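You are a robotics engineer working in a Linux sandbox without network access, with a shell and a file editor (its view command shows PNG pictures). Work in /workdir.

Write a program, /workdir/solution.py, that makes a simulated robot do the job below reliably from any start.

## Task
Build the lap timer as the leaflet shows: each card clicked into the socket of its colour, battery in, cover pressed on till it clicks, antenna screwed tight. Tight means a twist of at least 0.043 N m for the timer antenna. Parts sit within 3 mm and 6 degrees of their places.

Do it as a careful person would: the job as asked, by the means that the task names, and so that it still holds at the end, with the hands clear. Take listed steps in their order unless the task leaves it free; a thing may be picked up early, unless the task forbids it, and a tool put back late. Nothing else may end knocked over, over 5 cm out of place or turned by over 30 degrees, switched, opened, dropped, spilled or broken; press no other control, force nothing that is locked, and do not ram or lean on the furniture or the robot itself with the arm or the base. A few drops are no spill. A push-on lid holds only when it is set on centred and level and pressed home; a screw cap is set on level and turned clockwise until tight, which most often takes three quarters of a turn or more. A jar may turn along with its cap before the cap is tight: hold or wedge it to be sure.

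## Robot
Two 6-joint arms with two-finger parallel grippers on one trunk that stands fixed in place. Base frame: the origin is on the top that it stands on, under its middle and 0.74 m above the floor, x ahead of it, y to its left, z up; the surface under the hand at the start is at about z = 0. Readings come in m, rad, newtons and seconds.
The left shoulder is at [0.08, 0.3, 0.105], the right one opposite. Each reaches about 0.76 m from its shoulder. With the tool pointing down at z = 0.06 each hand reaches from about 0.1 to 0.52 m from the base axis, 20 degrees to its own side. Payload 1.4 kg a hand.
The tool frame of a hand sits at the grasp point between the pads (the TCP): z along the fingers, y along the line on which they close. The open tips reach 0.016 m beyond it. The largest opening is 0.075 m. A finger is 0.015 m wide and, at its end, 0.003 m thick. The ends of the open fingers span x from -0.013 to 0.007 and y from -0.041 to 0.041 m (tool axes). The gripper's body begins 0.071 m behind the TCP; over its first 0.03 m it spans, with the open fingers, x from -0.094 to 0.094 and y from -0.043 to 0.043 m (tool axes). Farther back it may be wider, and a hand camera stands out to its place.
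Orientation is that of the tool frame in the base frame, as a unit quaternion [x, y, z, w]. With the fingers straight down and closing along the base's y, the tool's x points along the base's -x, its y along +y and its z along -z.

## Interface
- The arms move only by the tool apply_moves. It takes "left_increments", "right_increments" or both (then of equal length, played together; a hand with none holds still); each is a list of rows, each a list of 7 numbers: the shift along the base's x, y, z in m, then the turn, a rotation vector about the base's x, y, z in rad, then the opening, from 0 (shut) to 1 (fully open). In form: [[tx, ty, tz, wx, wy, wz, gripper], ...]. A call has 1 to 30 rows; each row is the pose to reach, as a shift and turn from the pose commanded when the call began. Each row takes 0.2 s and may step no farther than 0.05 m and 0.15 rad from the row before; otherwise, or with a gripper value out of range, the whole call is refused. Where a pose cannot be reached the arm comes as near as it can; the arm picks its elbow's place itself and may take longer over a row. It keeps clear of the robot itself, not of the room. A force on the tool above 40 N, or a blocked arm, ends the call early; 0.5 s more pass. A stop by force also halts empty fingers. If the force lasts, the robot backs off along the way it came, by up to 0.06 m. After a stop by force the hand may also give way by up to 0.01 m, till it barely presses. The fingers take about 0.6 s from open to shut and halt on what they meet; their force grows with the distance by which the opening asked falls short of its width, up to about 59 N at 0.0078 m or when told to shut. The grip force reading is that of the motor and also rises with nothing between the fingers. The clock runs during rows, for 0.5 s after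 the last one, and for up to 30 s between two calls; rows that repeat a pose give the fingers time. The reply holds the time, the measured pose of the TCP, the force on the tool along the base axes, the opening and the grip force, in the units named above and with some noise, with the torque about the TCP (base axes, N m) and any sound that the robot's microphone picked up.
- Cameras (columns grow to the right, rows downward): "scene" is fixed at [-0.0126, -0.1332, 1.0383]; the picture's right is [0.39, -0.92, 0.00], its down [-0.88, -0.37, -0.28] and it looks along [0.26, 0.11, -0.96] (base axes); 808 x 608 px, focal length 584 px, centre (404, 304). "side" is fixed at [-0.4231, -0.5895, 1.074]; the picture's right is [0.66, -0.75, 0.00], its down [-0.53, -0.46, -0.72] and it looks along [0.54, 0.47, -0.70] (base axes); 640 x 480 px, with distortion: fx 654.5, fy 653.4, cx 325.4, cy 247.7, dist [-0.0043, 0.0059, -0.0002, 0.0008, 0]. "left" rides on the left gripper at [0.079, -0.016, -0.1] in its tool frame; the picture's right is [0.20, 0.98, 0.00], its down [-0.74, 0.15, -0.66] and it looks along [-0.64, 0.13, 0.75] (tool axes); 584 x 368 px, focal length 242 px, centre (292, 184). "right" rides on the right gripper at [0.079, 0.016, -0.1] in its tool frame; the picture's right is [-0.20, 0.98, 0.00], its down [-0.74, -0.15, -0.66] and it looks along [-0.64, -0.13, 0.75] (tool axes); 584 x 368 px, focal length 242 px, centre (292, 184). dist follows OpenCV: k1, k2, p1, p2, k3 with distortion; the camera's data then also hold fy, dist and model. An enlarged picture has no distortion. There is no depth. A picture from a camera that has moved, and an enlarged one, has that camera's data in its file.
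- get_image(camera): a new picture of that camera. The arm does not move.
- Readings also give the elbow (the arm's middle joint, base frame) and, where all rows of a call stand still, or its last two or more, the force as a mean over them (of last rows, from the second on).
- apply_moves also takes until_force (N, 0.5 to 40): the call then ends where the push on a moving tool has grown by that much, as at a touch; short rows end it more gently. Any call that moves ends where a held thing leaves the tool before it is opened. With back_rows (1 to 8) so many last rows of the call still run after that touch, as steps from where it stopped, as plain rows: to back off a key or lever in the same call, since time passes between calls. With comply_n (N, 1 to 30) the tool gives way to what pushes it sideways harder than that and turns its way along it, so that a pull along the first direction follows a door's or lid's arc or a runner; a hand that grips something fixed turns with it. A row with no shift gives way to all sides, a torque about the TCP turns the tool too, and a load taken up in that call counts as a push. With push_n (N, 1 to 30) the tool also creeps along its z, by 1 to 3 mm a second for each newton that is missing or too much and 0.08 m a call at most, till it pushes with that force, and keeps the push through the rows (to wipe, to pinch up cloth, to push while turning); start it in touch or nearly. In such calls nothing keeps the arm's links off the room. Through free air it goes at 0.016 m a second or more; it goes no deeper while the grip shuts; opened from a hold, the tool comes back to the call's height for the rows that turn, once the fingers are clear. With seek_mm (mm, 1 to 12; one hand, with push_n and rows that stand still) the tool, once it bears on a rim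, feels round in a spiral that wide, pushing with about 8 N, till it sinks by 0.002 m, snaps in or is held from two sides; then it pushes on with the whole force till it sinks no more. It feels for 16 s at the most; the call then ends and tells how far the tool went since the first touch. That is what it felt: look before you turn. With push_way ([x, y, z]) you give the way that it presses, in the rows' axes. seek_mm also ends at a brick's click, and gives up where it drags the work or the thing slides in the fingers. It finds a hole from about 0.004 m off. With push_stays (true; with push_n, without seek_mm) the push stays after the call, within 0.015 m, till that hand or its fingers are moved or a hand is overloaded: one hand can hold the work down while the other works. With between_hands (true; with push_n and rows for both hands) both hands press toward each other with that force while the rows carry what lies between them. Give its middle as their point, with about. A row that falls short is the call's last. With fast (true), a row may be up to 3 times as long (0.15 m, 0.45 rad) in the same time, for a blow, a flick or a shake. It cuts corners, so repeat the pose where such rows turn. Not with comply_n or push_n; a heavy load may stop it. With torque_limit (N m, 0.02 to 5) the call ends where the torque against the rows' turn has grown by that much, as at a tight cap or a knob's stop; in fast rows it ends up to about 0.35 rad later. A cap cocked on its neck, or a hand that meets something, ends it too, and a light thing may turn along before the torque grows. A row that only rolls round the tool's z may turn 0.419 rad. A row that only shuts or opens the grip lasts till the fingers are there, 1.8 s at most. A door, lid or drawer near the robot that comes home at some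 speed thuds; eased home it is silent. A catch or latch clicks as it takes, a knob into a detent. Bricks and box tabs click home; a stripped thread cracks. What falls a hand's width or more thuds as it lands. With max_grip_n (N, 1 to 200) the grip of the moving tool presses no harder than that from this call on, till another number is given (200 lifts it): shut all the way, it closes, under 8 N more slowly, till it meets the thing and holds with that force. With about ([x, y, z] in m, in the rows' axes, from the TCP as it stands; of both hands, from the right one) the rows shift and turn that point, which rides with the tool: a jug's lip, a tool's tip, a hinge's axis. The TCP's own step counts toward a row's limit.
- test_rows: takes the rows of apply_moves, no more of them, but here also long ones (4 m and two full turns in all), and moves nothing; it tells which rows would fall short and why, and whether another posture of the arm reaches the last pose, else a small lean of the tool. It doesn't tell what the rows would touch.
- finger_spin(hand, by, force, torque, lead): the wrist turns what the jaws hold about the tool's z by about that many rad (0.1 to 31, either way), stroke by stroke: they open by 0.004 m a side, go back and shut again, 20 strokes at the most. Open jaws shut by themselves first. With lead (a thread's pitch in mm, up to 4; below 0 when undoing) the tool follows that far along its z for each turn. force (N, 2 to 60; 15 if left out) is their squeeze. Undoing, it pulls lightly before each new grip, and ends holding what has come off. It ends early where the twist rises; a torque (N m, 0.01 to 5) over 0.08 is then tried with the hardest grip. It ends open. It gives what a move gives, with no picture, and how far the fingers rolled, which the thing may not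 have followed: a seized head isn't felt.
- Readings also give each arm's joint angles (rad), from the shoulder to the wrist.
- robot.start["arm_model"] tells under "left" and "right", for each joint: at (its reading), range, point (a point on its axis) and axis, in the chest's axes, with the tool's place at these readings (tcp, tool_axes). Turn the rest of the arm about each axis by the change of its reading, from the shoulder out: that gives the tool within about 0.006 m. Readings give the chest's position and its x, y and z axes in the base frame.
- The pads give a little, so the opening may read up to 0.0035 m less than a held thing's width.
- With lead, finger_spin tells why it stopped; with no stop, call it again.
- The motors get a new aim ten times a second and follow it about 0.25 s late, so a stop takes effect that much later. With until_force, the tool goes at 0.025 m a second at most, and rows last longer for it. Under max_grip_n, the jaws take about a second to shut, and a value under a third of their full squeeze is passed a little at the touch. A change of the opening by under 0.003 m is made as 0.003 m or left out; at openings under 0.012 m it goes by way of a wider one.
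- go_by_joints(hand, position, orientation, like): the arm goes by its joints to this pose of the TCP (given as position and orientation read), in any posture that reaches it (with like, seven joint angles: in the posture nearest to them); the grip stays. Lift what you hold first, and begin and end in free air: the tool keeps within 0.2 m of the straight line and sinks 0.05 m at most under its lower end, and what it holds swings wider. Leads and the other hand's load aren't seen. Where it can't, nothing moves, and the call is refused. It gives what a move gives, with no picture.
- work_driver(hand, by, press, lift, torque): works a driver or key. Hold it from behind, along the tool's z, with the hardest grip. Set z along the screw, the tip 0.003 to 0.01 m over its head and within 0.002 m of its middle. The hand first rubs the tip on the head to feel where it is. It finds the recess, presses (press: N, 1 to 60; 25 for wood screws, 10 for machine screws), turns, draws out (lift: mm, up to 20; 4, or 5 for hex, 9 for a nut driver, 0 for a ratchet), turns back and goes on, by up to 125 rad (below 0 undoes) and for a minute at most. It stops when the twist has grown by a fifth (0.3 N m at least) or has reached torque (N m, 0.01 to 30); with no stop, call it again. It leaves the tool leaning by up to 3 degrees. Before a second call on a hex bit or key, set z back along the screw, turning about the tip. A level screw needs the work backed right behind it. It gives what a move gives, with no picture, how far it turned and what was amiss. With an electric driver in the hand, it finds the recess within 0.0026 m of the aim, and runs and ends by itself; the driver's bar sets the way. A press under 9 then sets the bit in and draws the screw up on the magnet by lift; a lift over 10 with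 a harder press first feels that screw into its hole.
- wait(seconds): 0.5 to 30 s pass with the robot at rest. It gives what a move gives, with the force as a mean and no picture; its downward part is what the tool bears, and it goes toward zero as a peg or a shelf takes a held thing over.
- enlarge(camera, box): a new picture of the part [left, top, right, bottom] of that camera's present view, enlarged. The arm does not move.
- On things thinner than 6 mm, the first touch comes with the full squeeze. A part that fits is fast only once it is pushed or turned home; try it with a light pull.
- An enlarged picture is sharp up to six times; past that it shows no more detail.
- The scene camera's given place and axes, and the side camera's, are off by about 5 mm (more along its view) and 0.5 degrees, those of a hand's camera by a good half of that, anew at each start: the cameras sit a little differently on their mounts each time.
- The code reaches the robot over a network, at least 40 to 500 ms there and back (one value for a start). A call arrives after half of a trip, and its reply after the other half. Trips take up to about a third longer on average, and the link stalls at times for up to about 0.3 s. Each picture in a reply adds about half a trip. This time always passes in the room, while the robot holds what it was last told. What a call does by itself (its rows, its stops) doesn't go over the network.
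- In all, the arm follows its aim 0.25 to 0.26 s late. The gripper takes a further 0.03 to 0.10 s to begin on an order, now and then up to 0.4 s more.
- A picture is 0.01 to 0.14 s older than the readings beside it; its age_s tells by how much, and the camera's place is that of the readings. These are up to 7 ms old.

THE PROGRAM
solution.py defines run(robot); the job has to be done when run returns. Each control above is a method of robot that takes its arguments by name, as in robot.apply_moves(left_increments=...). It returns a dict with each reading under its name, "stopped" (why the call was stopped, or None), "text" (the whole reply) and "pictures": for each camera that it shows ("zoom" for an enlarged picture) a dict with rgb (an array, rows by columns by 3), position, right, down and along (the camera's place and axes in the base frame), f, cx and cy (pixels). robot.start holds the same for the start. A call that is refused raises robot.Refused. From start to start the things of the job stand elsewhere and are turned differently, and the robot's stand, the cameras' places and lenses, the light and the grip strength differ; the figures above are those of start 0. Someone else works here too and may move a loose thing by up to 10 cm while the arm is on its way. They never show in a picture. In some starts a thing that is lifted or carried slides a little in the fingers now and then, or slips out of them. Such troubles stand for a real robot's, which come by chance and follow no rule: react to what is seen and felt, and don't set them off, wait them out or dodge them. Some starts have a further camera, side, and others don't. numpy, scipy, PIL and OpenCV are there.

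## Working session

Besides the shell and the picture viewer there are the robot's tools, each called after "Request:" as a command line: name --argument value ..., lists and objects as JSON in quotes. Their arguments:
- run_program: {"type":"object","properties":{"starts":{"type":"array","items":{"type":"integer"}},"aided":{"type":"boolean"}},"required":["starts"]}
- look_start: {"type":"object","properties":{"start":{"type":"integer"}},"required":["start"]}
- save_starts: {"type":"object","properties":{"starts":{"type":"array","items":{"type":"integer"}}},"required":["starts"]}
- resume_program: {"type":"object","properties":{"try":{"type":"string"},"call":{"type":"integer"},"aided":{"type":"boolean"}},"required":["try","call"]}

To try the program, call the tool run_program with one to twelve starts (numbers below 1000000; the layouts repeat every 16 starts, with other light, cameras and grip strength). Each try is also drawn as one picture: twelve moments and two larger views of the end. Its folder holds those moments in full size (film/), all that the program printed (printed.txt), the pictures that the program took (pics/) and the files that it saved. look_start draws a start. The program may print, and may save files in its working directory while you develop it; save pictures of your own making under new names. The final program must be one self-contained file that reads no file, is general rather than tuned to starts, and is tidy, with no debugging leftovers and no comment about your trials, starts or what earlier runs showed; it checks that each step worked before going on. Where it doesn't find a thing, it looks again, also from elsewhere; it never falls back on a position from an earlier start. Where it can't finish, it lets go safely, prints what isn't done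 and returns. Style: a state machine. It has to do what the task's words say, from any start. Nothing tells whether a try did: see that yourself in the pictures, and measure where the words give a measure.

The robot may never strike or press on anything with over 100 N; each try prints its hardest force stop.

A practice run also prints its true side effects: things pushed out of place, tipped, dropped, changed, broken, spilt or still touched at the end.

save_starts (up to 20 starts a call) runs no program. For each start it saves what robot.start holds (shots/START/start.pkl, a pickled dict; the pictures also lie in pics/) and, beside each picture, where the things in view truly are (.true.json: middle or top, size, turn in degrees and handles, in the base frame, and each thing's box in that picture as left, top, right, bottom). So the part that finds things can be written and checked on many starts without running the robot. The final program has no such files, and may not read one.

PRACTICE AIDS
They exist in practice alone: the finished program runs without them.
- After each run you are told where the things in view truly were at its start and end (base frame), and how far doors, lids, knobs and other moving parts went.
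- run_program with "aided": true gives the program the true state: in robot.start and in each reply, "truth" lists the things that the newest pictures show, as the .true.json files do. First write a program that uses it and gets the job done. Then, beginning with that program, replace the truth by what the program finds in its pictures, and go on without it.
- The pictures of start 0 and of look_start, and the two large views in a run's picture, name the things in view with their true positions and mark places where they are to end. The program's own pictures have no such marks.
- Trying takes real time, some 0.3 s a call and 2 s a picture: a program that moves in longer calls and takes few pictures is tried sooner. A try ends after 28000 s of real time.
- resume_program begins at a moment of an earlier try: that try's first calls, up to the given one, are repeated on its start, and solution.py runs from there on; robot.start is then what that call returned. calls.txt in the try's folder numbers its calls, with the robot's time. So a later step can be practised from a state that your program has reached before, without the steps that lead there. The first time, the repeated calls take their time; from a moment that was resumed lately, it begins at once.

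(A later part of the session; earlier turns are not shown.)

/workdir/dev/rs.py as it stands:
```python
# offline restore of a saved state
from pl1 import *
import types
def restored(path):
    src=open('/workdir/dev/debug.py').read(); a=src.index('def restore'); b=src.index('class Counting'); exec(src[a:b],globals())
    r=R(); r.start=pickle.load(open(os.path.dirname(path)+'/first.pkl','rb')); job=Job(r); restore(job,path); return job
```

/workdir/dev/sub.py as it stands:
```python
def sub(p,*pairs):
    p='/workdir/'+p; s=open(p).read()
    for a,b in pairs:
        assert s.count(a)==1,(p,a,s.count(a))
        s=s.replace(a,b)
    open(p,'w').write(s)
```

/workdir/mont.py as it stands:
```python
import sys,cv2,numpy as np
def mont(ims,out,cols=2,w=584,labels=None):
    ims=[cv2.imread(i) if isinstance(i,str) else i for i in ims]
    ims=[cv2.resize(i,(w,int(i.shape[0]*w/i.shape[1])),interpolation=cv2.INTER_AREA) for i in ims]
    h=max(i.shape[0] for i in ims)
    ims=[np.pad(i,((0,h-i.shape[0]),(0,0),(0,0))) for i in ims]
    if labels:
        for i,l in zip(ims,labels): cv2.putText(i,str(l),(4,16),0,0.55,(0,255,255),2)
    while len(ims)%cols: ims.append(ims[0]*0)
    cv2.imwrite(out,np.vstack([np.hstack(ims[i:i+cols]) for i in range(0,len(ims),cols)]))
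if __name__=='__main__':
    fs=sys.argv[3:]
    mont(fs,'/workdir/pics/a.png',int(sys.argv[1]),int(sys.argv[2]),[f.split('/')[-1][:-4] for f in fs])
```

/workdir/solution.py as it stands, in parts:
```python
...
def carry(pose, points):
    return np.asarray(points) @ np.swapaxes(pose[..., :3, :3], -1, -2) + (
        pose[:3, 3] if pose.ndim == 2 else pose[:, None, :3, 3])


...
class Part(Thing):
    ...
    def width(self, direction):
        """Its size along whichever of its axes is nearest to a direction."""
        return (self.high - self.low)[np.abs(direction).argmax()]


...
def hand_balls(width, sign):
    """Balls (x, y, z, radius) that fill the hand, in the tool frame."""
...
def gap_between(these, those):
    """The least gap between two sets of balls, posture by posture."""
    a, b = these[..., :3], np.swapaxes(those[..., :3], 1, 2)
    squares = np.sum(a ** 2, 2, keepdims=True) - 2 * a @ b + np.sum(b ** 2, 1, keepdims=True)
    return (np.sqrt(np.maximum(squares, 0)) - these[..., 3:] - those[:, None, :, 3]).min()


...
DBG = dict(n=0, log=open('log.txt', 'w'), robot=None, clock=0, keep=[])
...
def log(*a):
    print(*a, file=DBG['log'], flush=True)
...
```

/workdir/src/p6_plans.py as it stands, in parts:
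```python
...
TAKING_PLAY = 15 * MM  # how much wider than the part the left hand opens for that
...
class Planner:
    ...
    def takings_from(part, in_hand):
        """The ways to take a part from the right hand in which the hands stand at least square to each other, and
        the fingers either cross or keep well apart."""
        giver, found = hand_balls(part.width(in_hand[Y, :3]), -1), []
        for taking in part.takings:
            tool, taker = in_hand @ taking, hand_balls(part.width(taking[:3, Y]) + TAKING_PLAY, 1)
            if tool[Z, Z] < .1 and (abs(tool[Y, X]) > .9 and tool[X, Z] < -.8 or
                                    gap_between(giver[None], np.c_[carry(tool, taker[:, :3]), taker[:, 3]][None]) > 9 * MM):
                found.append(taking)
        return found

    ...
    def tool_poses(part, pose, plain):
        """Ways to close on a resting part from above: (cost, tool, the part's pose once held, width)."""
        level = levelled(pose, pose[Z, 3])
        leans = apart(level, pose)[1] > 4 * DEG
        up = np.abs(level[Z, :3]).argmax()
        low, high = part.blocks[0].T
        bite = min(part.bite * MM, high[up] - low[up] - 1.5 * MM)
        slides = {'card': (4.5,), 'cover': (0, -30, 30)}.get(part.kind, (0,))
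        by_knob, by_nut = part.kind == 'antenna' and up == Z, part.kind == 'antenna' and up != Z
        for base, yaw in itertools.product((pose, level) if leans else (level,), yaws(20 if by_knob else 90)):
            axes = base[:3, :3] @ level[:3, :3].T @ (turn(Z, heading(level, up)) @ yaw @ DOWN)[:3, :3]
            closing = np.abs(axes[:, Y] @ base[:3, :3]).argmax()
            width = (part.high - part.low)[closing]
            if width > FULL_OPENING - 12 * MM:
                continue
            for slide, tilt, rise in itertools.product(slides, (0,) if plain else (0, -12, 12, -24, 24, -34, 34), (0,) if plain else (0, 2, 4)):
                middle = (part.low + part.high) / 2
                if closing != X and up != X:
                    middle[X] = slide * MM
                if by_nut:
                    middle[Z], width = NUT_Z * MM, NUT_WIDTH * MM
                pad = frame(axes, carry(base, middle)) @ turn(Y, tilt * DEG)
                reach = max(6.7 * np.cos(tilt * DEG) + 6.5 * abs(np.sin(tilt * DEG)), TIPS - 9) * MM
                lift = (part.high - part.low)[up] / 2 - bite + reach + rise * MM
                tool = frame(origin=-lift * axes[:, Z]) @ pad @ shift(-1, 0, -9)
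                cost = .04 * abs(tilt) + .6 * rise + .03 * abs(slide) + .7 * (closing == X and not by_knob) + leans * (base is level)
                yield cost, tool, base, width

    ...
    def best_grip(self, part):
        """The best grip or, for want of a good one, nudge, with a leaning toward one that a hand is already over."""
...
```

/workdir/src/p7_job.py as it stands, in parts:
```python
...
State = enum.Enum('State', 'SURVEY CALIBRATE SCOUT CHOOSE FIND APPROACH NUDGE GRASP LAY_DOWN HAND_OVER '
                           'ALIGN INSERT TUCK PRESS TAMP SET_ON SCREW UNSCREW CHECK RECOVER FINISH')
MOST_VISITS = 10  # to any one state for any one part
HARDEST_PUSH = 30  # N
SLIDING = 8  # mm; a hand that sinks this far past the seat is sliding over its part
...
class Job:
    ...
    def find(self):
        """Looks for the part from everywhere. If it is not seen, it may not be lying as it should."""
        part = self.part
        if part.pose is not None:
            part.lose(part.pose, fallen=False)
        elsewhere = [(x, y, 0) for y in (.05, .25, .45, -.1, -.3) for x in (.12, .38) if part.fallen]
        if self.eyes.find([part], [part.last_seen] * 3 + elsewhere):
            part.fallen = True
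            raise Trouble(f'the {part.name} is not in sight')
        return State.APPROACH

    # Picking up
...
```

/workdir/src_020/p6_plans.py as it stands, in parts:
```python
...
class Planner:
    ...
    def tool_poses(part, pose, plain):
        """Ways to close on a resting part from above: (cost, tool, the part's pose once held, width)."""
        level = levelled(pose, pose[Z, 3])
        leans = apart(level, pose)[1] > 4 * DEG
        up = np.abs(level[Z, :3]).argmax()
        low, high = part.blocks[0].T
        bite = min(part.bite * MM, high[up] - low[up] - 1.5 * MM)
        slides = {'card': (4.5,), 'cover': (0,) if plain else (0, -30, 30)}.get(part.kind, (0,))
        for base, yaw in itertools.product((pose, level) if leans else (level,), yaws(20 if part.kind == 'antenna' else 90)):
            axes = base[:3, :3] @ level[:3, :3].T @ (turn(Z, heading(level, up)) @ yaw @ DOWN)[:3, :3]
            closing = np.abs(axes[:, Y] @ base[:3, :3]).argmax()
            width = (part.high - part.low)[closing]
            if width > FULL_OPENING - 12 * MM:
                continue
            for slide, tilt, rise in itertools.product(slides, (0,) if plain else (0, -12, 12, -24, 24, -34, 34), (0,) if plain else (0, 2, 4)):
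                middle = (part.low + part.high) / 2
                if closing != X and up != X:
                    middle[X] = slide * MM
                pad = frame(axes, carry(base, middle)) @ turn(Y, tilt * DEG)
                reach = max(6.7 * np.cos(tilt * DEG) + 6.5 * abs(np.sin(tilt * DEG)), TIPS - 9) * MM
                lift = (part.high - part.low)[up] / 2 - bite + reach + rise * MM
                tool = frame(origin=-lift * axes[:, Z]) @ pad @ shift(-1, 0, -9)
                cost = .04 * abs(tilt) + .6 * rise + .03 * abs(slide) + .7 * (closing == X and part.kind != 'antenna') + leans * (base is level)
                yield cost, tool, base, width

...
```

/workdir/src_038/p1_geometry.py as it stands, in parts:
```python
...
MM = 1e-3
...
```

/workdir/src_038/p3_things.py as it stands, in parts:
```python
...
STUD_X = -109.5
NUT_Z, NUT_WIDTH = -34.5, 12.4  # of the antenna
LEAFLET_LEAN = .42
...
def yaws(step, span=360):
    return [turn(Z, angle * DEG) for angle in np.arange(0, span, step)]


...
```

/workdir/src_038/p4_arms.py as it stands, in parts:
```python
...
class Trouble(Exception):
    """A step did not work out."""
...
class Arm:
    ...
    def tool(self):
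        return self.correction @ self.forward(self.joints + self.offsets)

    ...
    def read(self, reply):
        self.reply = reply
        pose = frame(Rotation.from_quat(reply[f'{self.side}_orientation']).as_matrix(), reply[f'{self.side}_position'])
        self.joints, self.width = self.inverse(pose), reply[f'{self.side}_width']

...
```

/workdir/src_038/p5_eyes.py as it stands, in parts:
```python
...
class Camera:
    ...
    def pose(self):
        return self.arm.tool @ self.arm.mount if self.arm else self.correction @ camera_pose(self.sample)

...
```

View /workdir/pics/a.png

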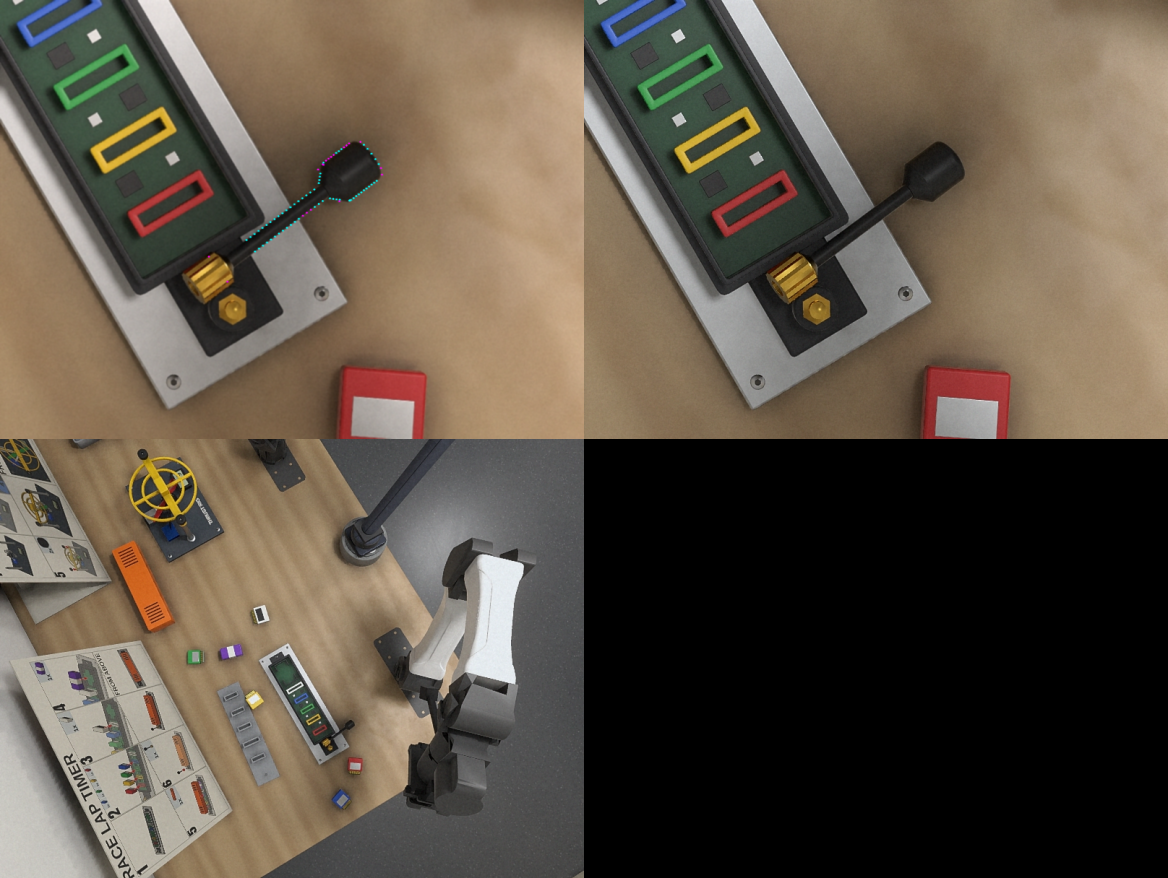

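```bash
cd /workdir; python3 - <<'E'
exec(open('dev/sub.py').read())
sub('src/p3_things.py',("NUT_Z, NUT_WIDTH = -34.5, 12.4  # of the antenna","ANTENNA_ENDS = {-34.5: 12.4, 31: 16.6}  # height: width, of its nut and its knob"))
sub('src/p6_plans.py',
("""        slides = {'card': (4.5,), 'cover': (0, -30, 30)}.get(part.kind, (0,))
        by_knob, by_nut = part.kind == 'antenna' and up == Z, part.kind == 'antenna' and up != Z
        for base, yaw in itertools.product((pose, level) if leans else (level,), yaws(20 if by_knob else 90)):
""","""        on_end, by_end = part.kind == 'antenna' and up == Z, part.kind == 'antenna' and up != Z
        slides = ANTENNA_ENDS if by_end else {'card': (4.5,), 'cover': (0, -30, 30)}.get(part.kind, (0,))
        for base, yaw in itertools.product((pose, level) if leans else (level,), yaws(20 if on_end else 90)):
"""),
("""                if closing != X and up != X:
                    middle[X] = slide * MM
                if by_nut:
                    middle[Z], width = NUT_Z * MM, NUT_WIDTH * MM
""","""                if by_end:
                    middle[Z], width = slide * MM, ANTENNA_ENDS[slide] * MM
                elif closing != X and up != X:
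                    middle[X] = slide * MM
"""),
("(closing == X and not by_knob)","(closing == X and part.kind != 'antenna')"))
sub('src/p7_job.py',
("""            part.fallen = True
            raise Trouble(f'the {part.name} is not in sight')
""","""            part.fallen = True
            self.visits[State.FIND, part] += FRUITLESS_SEARCH
            raise Trouble(f'the {part.name} is not in sight')
"""),
("HARDEST_PUSH = 30","FRUITLESS_SEARCH = 2  # counts for so many visits more\nHARDEST_PUSH = 30"))
E
sed -i 's/on_end, by_end/stands, lies/; s/if by_end/if lies/g; s/if on_end/if stands/' src/p6_plans.py; grep -n "stands\|lies" src/p6_plans.py; ./build.sh; ls runs/039_start14/state*APPROACH* runs/039_start4/state*APPROACH* runs/039_start1/state*APPROACH*; head -20 dev/pl1.py
```

```text
92:        stands, lies = part.kind == 'antenna' and up == Z, part.kind == 'antenna' and up != Z
93:        slides = ANTENNA_ENDS if lies else {'card': (4.5,), 'cover': (0, -30, 30)}.get(part.kind, (0,))
94:        for base, yaw in itertools.product((pose, level) if leans else (level,), yaws(20 if stands else 90)):
102:                if lies:
2141 solution.py
runs/039_start1/state0063APPROACH.pkl
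runs/039_start1/state0082APPROACH.pkl
runs/039_start14/state0058APPROACH.pkl
runs/039_start14/state0080APPROACH.pkl
runs/039_start14/state0086APPROACH.pkl
runs/039_start14/state0092APPROACH.pkl
runs/039_start14/state0097APPROACH.pkl
runs/039_start14/state0102APPROACH.pkl
runs/039_start14/state0107APPROACH.pkl
runs/039_start14/state0112APPROACH.pkl
runs/039_start14/state0117APPROACH.pkl
runs/039_start14/state0123APPROACH.pkl
runs/039_start4/state0060APPROACH.pkl
runs/039_start4/state0083APPROACH.pkl
runs/039_start4/state0107APPROACH.pkl
from load import *
from truth import *
import os
class R:
    class Refused(Exception): pass
    def test_rows(self,**k): return dict(text='')
Arm.meets_body=lambda self,qs,opening: False
def setup(n):
    r=R(); r.start=start(n); job=Job(r); tr={}
    for k in range(n%16,56,16): tr={**truth(k),**tr}
    for a in job.arms: a.joints=a.aim=REST.copy()
    for t in job.things:
        if t in (job.timer,job.stand,job.fence,job.eyes.rig): continue
        w=[x for name,x in tr.items() if t.name.split()[0] in name and 'broken' not in name and 'leaflet' not in name and 'thumb' not in name]
        if not w: print('no truth',t.name); continue
        w=w[0]; t.pose=frame(origin=(*w['centre'][:2],t.height))@turn(Z,w['yaw']*DEG)
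        if getattr(t,'kind','')=='card':
            t.pose=t.pose@shift(-3.7)
            if w['tilt']!=90: t.pose[2,3]=w['centre'][2]+.001
    for name,w in tr.items():
```

```bash
cd /workdir/dev; cat > t2.py <<'E'
exec(open('rs.py').read())
import sys, time
for p in sys.argv[1:]:
    job = restored('../runs/'+p); t=time.time()
    for a in job.arms: a.correction=a.stand
    try:
        g=job.planner.best_grip(job.part); print(p, g.arm.side, round(g.score,1), g.direct, g.width, g.tool[:3,3].round(3), g.tool[:3,Z].round(2), job.part.pose[:3,3].round(3), g.sweep, round(time.time()-t,1))
    except Trouble as e: print(p, e)
E
OMP_NUM_THREADS=1 python3 t2.py 039_start14/state0080APPROACH.pkl 039_start1/state0082APPROACH.pkl 039_start4/state0083APPROACH.pkl 039_start4/state0107APPROACH.pkl 039_start4/state0060APPROACH.pkl $(cd ../runs; ls 039_start{6,8,12}/state*APPROACH.pkl)
```

```text
039_start14/state0080APPROACH.pkl left 2.2 False 0.0166 [0.239 0.331 0.022] [-0.21 -0.02 -0.98] [0.267 0.334 0.008] None 0.3
039_start1/state0082APPROACH.pkl right 7.6 True 0.012400000000000001 [0.274 0.225 0.019] [ 0.34  0.44 -0.83] [0.297 0.256 0.008] None 0.4
039_start4/state0083APPROACH.pkl left -0.8 False 0.012400000000000001 [0.328 0.238 0.023] [ 0.  0. -1.] [0.293 0.24  0.012] None 5.1
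039_start4/state0107APPROACH.pkl right 9.1 True 0.0166 [ 0.272 -0.106  0.018] [ 0.  0. -1.] [ 0.287 -0.08   0.008] None 0.2
039_start4/state0060APPROACH.pkl left 9.6 True 0.0166 [0.414 0.262 0.081] [-0.  0. -1.] [0.414 0.261 0.041] None 0.6
039_start12/state0058APPROACH.pkl left 9.9 True 0.0166 [0.427 0.275 0.081] [-0. -0. -1.] [0.428 0.276 0.041] None 1.0
039_start12/state0079APPROACH.pkl left 3.3 False 0.012400000000000001 [0.367 0.219 0.018] [ 0.07 -0.2  -0.98] [0.357 0.251 0.008] None 0.5
039_start12/state0098APPROACH.pkl right 9.1 True 0.0166 [ 0.348 -0.073  0.018] [ 0.  0. -1.] [ 0.378 -0.072  0.008] None 0.2
039_start6/state0060APPROACH.pkl left 9.8 True 0.0166 [0.422 0.225 0.081] [-0.  0. -1.] [0.422 0.225 0.041] None 0.7
039_start6/state0079APPROACH.pkl left 4.0 False 0.012400000000000001 [0.363 0.222 0.017] [ 0.  0. -1.] [0.382 0.249 0.008] None 0.5
039_start6/state0101APPROACH.pkl right 9.1 True 0.0166 [ 0.279 -0.126  0.018] [ 0.  0. -1.] [ 0.281 -0.096  0.008] None 0.2
039_start8/state0061APPROACH.pkl left 10.0 True 0.0166 [0.375 0.258 0.081] [ 0.  0. -1.] [0.375 0.257 0.041] None 0.9
039_start8/state0082APPROACH.pkl left 5.0 False 0.012400000000000001 [0.318 0.265 0.018] [ 0. -0. -1.] [0.301 0.296 0.008] None 0.4
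039_start8/state0102APPROACH.pkl right 9.1 True 0.0166 [ 0.116 -0.045  0.018] [ 0.  0. -1.] [ 0.137 -0.024  0.008] None 0.6
```

```bash
cd /workdir; python3 - <<'E'
exec(open('dev/sub.py').read())
sub('src/p6_plans.py',
("""        giver, found = hand_balls(part.width(in_hand[Y, :3]), -1), []
        for taking in part.takings:
            tool, taker = in_hand @ taking, hand_balls(part.width(taking[:3, Y]) + TAKING_PLAY, 1)
            if tool[Z, Z] < .1 and (abs(tool[Y, X]) > .9 and tool[X, Z] < -.8 or
                                    gap_between(giver[None], np.c_[carry(tool, taker[:, :3]), taker[:, 3]][None]) > 9 * MM):
                found.append(taking)
""","""        width, found = part.width(in_hand[Y, :3]), []
        for taking in part.takings:
            tool, taker = in_hand @ taking, hand_balls(part.width(taking[:3, Y]) + TAKING_PLAY, 1)
            crossing = abs(tool[Y, X]) > .9 and tool[X, Z] < -.8 and width > 20 * MM
            gap = gap_between(hand_balls(width, -1)[None], np.c_[carry(tool, taker[:, :3]), taker[:, 3]][None])
            if tool[Z, Z] < .1 and (crossing or gap > 9 * MM):
                found.append(taking)
"""))
E
./build.sh; cd dev; OMP_NUM_THREADS=1 python3 t2.py 039_start14/state0080APPROACH.pkl 039_start4/state0107APPROACH.pkl 039_start12/state0098APPROACH.pkl 039_start8/state0102APPROACH.pkl 039_start114/state00[5-6]*APPROACH.pkl 2>&1 | tail; cd ..; ls runs/039_start114/state00*; ./build.sh final; python3 -m pyflakes solution.py 2>&1 | head; awk 'length>135' solution.py | wc -l
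```

```text
2142 solution.py
039_start14/state0080APPROACH.pkl left 2.2 False 0.0166 [0.239 0.331 0.022] [-0.21 -0.02 -0.98] [0.267 0.334 0.008] None 0.3
039_start4/state0107APPROACH.pkl right 9.0 True 0.012400000000000001 [ 0.303 -0.048  0.018] [ 0.  0. -1.] [ 0.287 -0.08   0.008] None 0.3
039_start12/state0098APPROACH.pkl right 9.0 True 0.012400000000000001 [ 0.413 -0.071  0.018] [ 0.  0. -1.] [ 0.378 -0.072  0.008] None 0.2
039_start8/state0102APPROACH.pkl right 9.0 True 0.012400000000000001 [0.162 0.001 0.018] [ 0.  0. -1.] [ 0.137 -0.024  0.008] None 0.5
Traceback (most recent call last):
  File "/workdir/dev/t2.py", line 4, in <module>
    job = restored('../runs/'+p); t=time.time()
  File "<string>", line 6, in restored
  File "<string>", line 2, in restore
FileNotFoundError: [Errno 2] No such file or directory: '../runs/039_start114/state00[5-6]*APPROACH.pkl'
runs/039_start114/state0000SURVEY.pkl
runs/039_start114/state0020CALIBRATE.pkl
runs/039_start114/state0054CHOOSE.pkl
runs/039_start114/state0056APPROACH.pkl
runs/039_start114/state0061GRASP.pkl
runs/039_start114/state0067HAND_OVER.pkl
runs/039_start114/state0081ALIGN.pkl
runs/039_start114/state0090INSERT.pkl
runs/039_start114/state0091PRESS.pkl
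runs/039_start114/state0096CHECK.pkl
runs/039_start114/state0098CHOOSE.pkl
1955 solution.py
python3.13: No module named pyflakes
12
```

```bash
cd /workdir/dev; head -5 load.py; OMP_NUM_THREADS=1 python3 t2.py 039_start114/state0056APPROACH.pkl $(cd ../runs; ls 038_start69/state*APPROACH.pkl) 2>&1 | tail; cd ..; tail -5 solution.py; grep -c "log(\|DBG" solution.py; cp solution.py final_040.py
```

```text
import sys,pickle,time; sys.path.append('/workdir')
from mont import mont
import glob
for f in sorted(glob.glob('/workdir/src/p*.py')): exec(compile(open(f).read(),f,'exec'))
np.set_printoptions(precision=4,suppress=True,linewidth=200)
039_start114/state0056APPROACH.pkl right 5.6 True 0.03 [ 0.145 -0.01   0.018] [-0.16 -0.13 -0.98] [ 0.139 -0.015  0.006] None 0.6
038_start69/state0057APPROACH.pkl right 4.5 False 0.046 [ 0.025 -0.114  0.028] [ 0.13  0.16 -0.98] [ 0.027 -0.112  0.011] None 0.8
038_start69/state0078APPROACH.pkl right 9.3 True 0.046 [ 0.071 -0.141  0.029] [ 0.  0. -1.] [ 0.07  -0.141  0.012] None 0.7
038_start69/state0136APPROACH.pkl left 9.5 True 0.054 [ 0.213 -0.141  0.032] [ 0.13 -0.16 -0.98] [ 0.214 -0.141  0.019] None 0.7
038_start69/state0193APPROACH.pkl left 10.0 True 0.0166 [0.298 0.223 0.081] [ 0. -0. -1.] [0.297 0.223 0.041] None 1.0
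        print('Not fitted: ' + ', '.join(missing) + '.' if missing else 'The lap timer is built.')


def run(robot):
    Job(robot).run()
0
```

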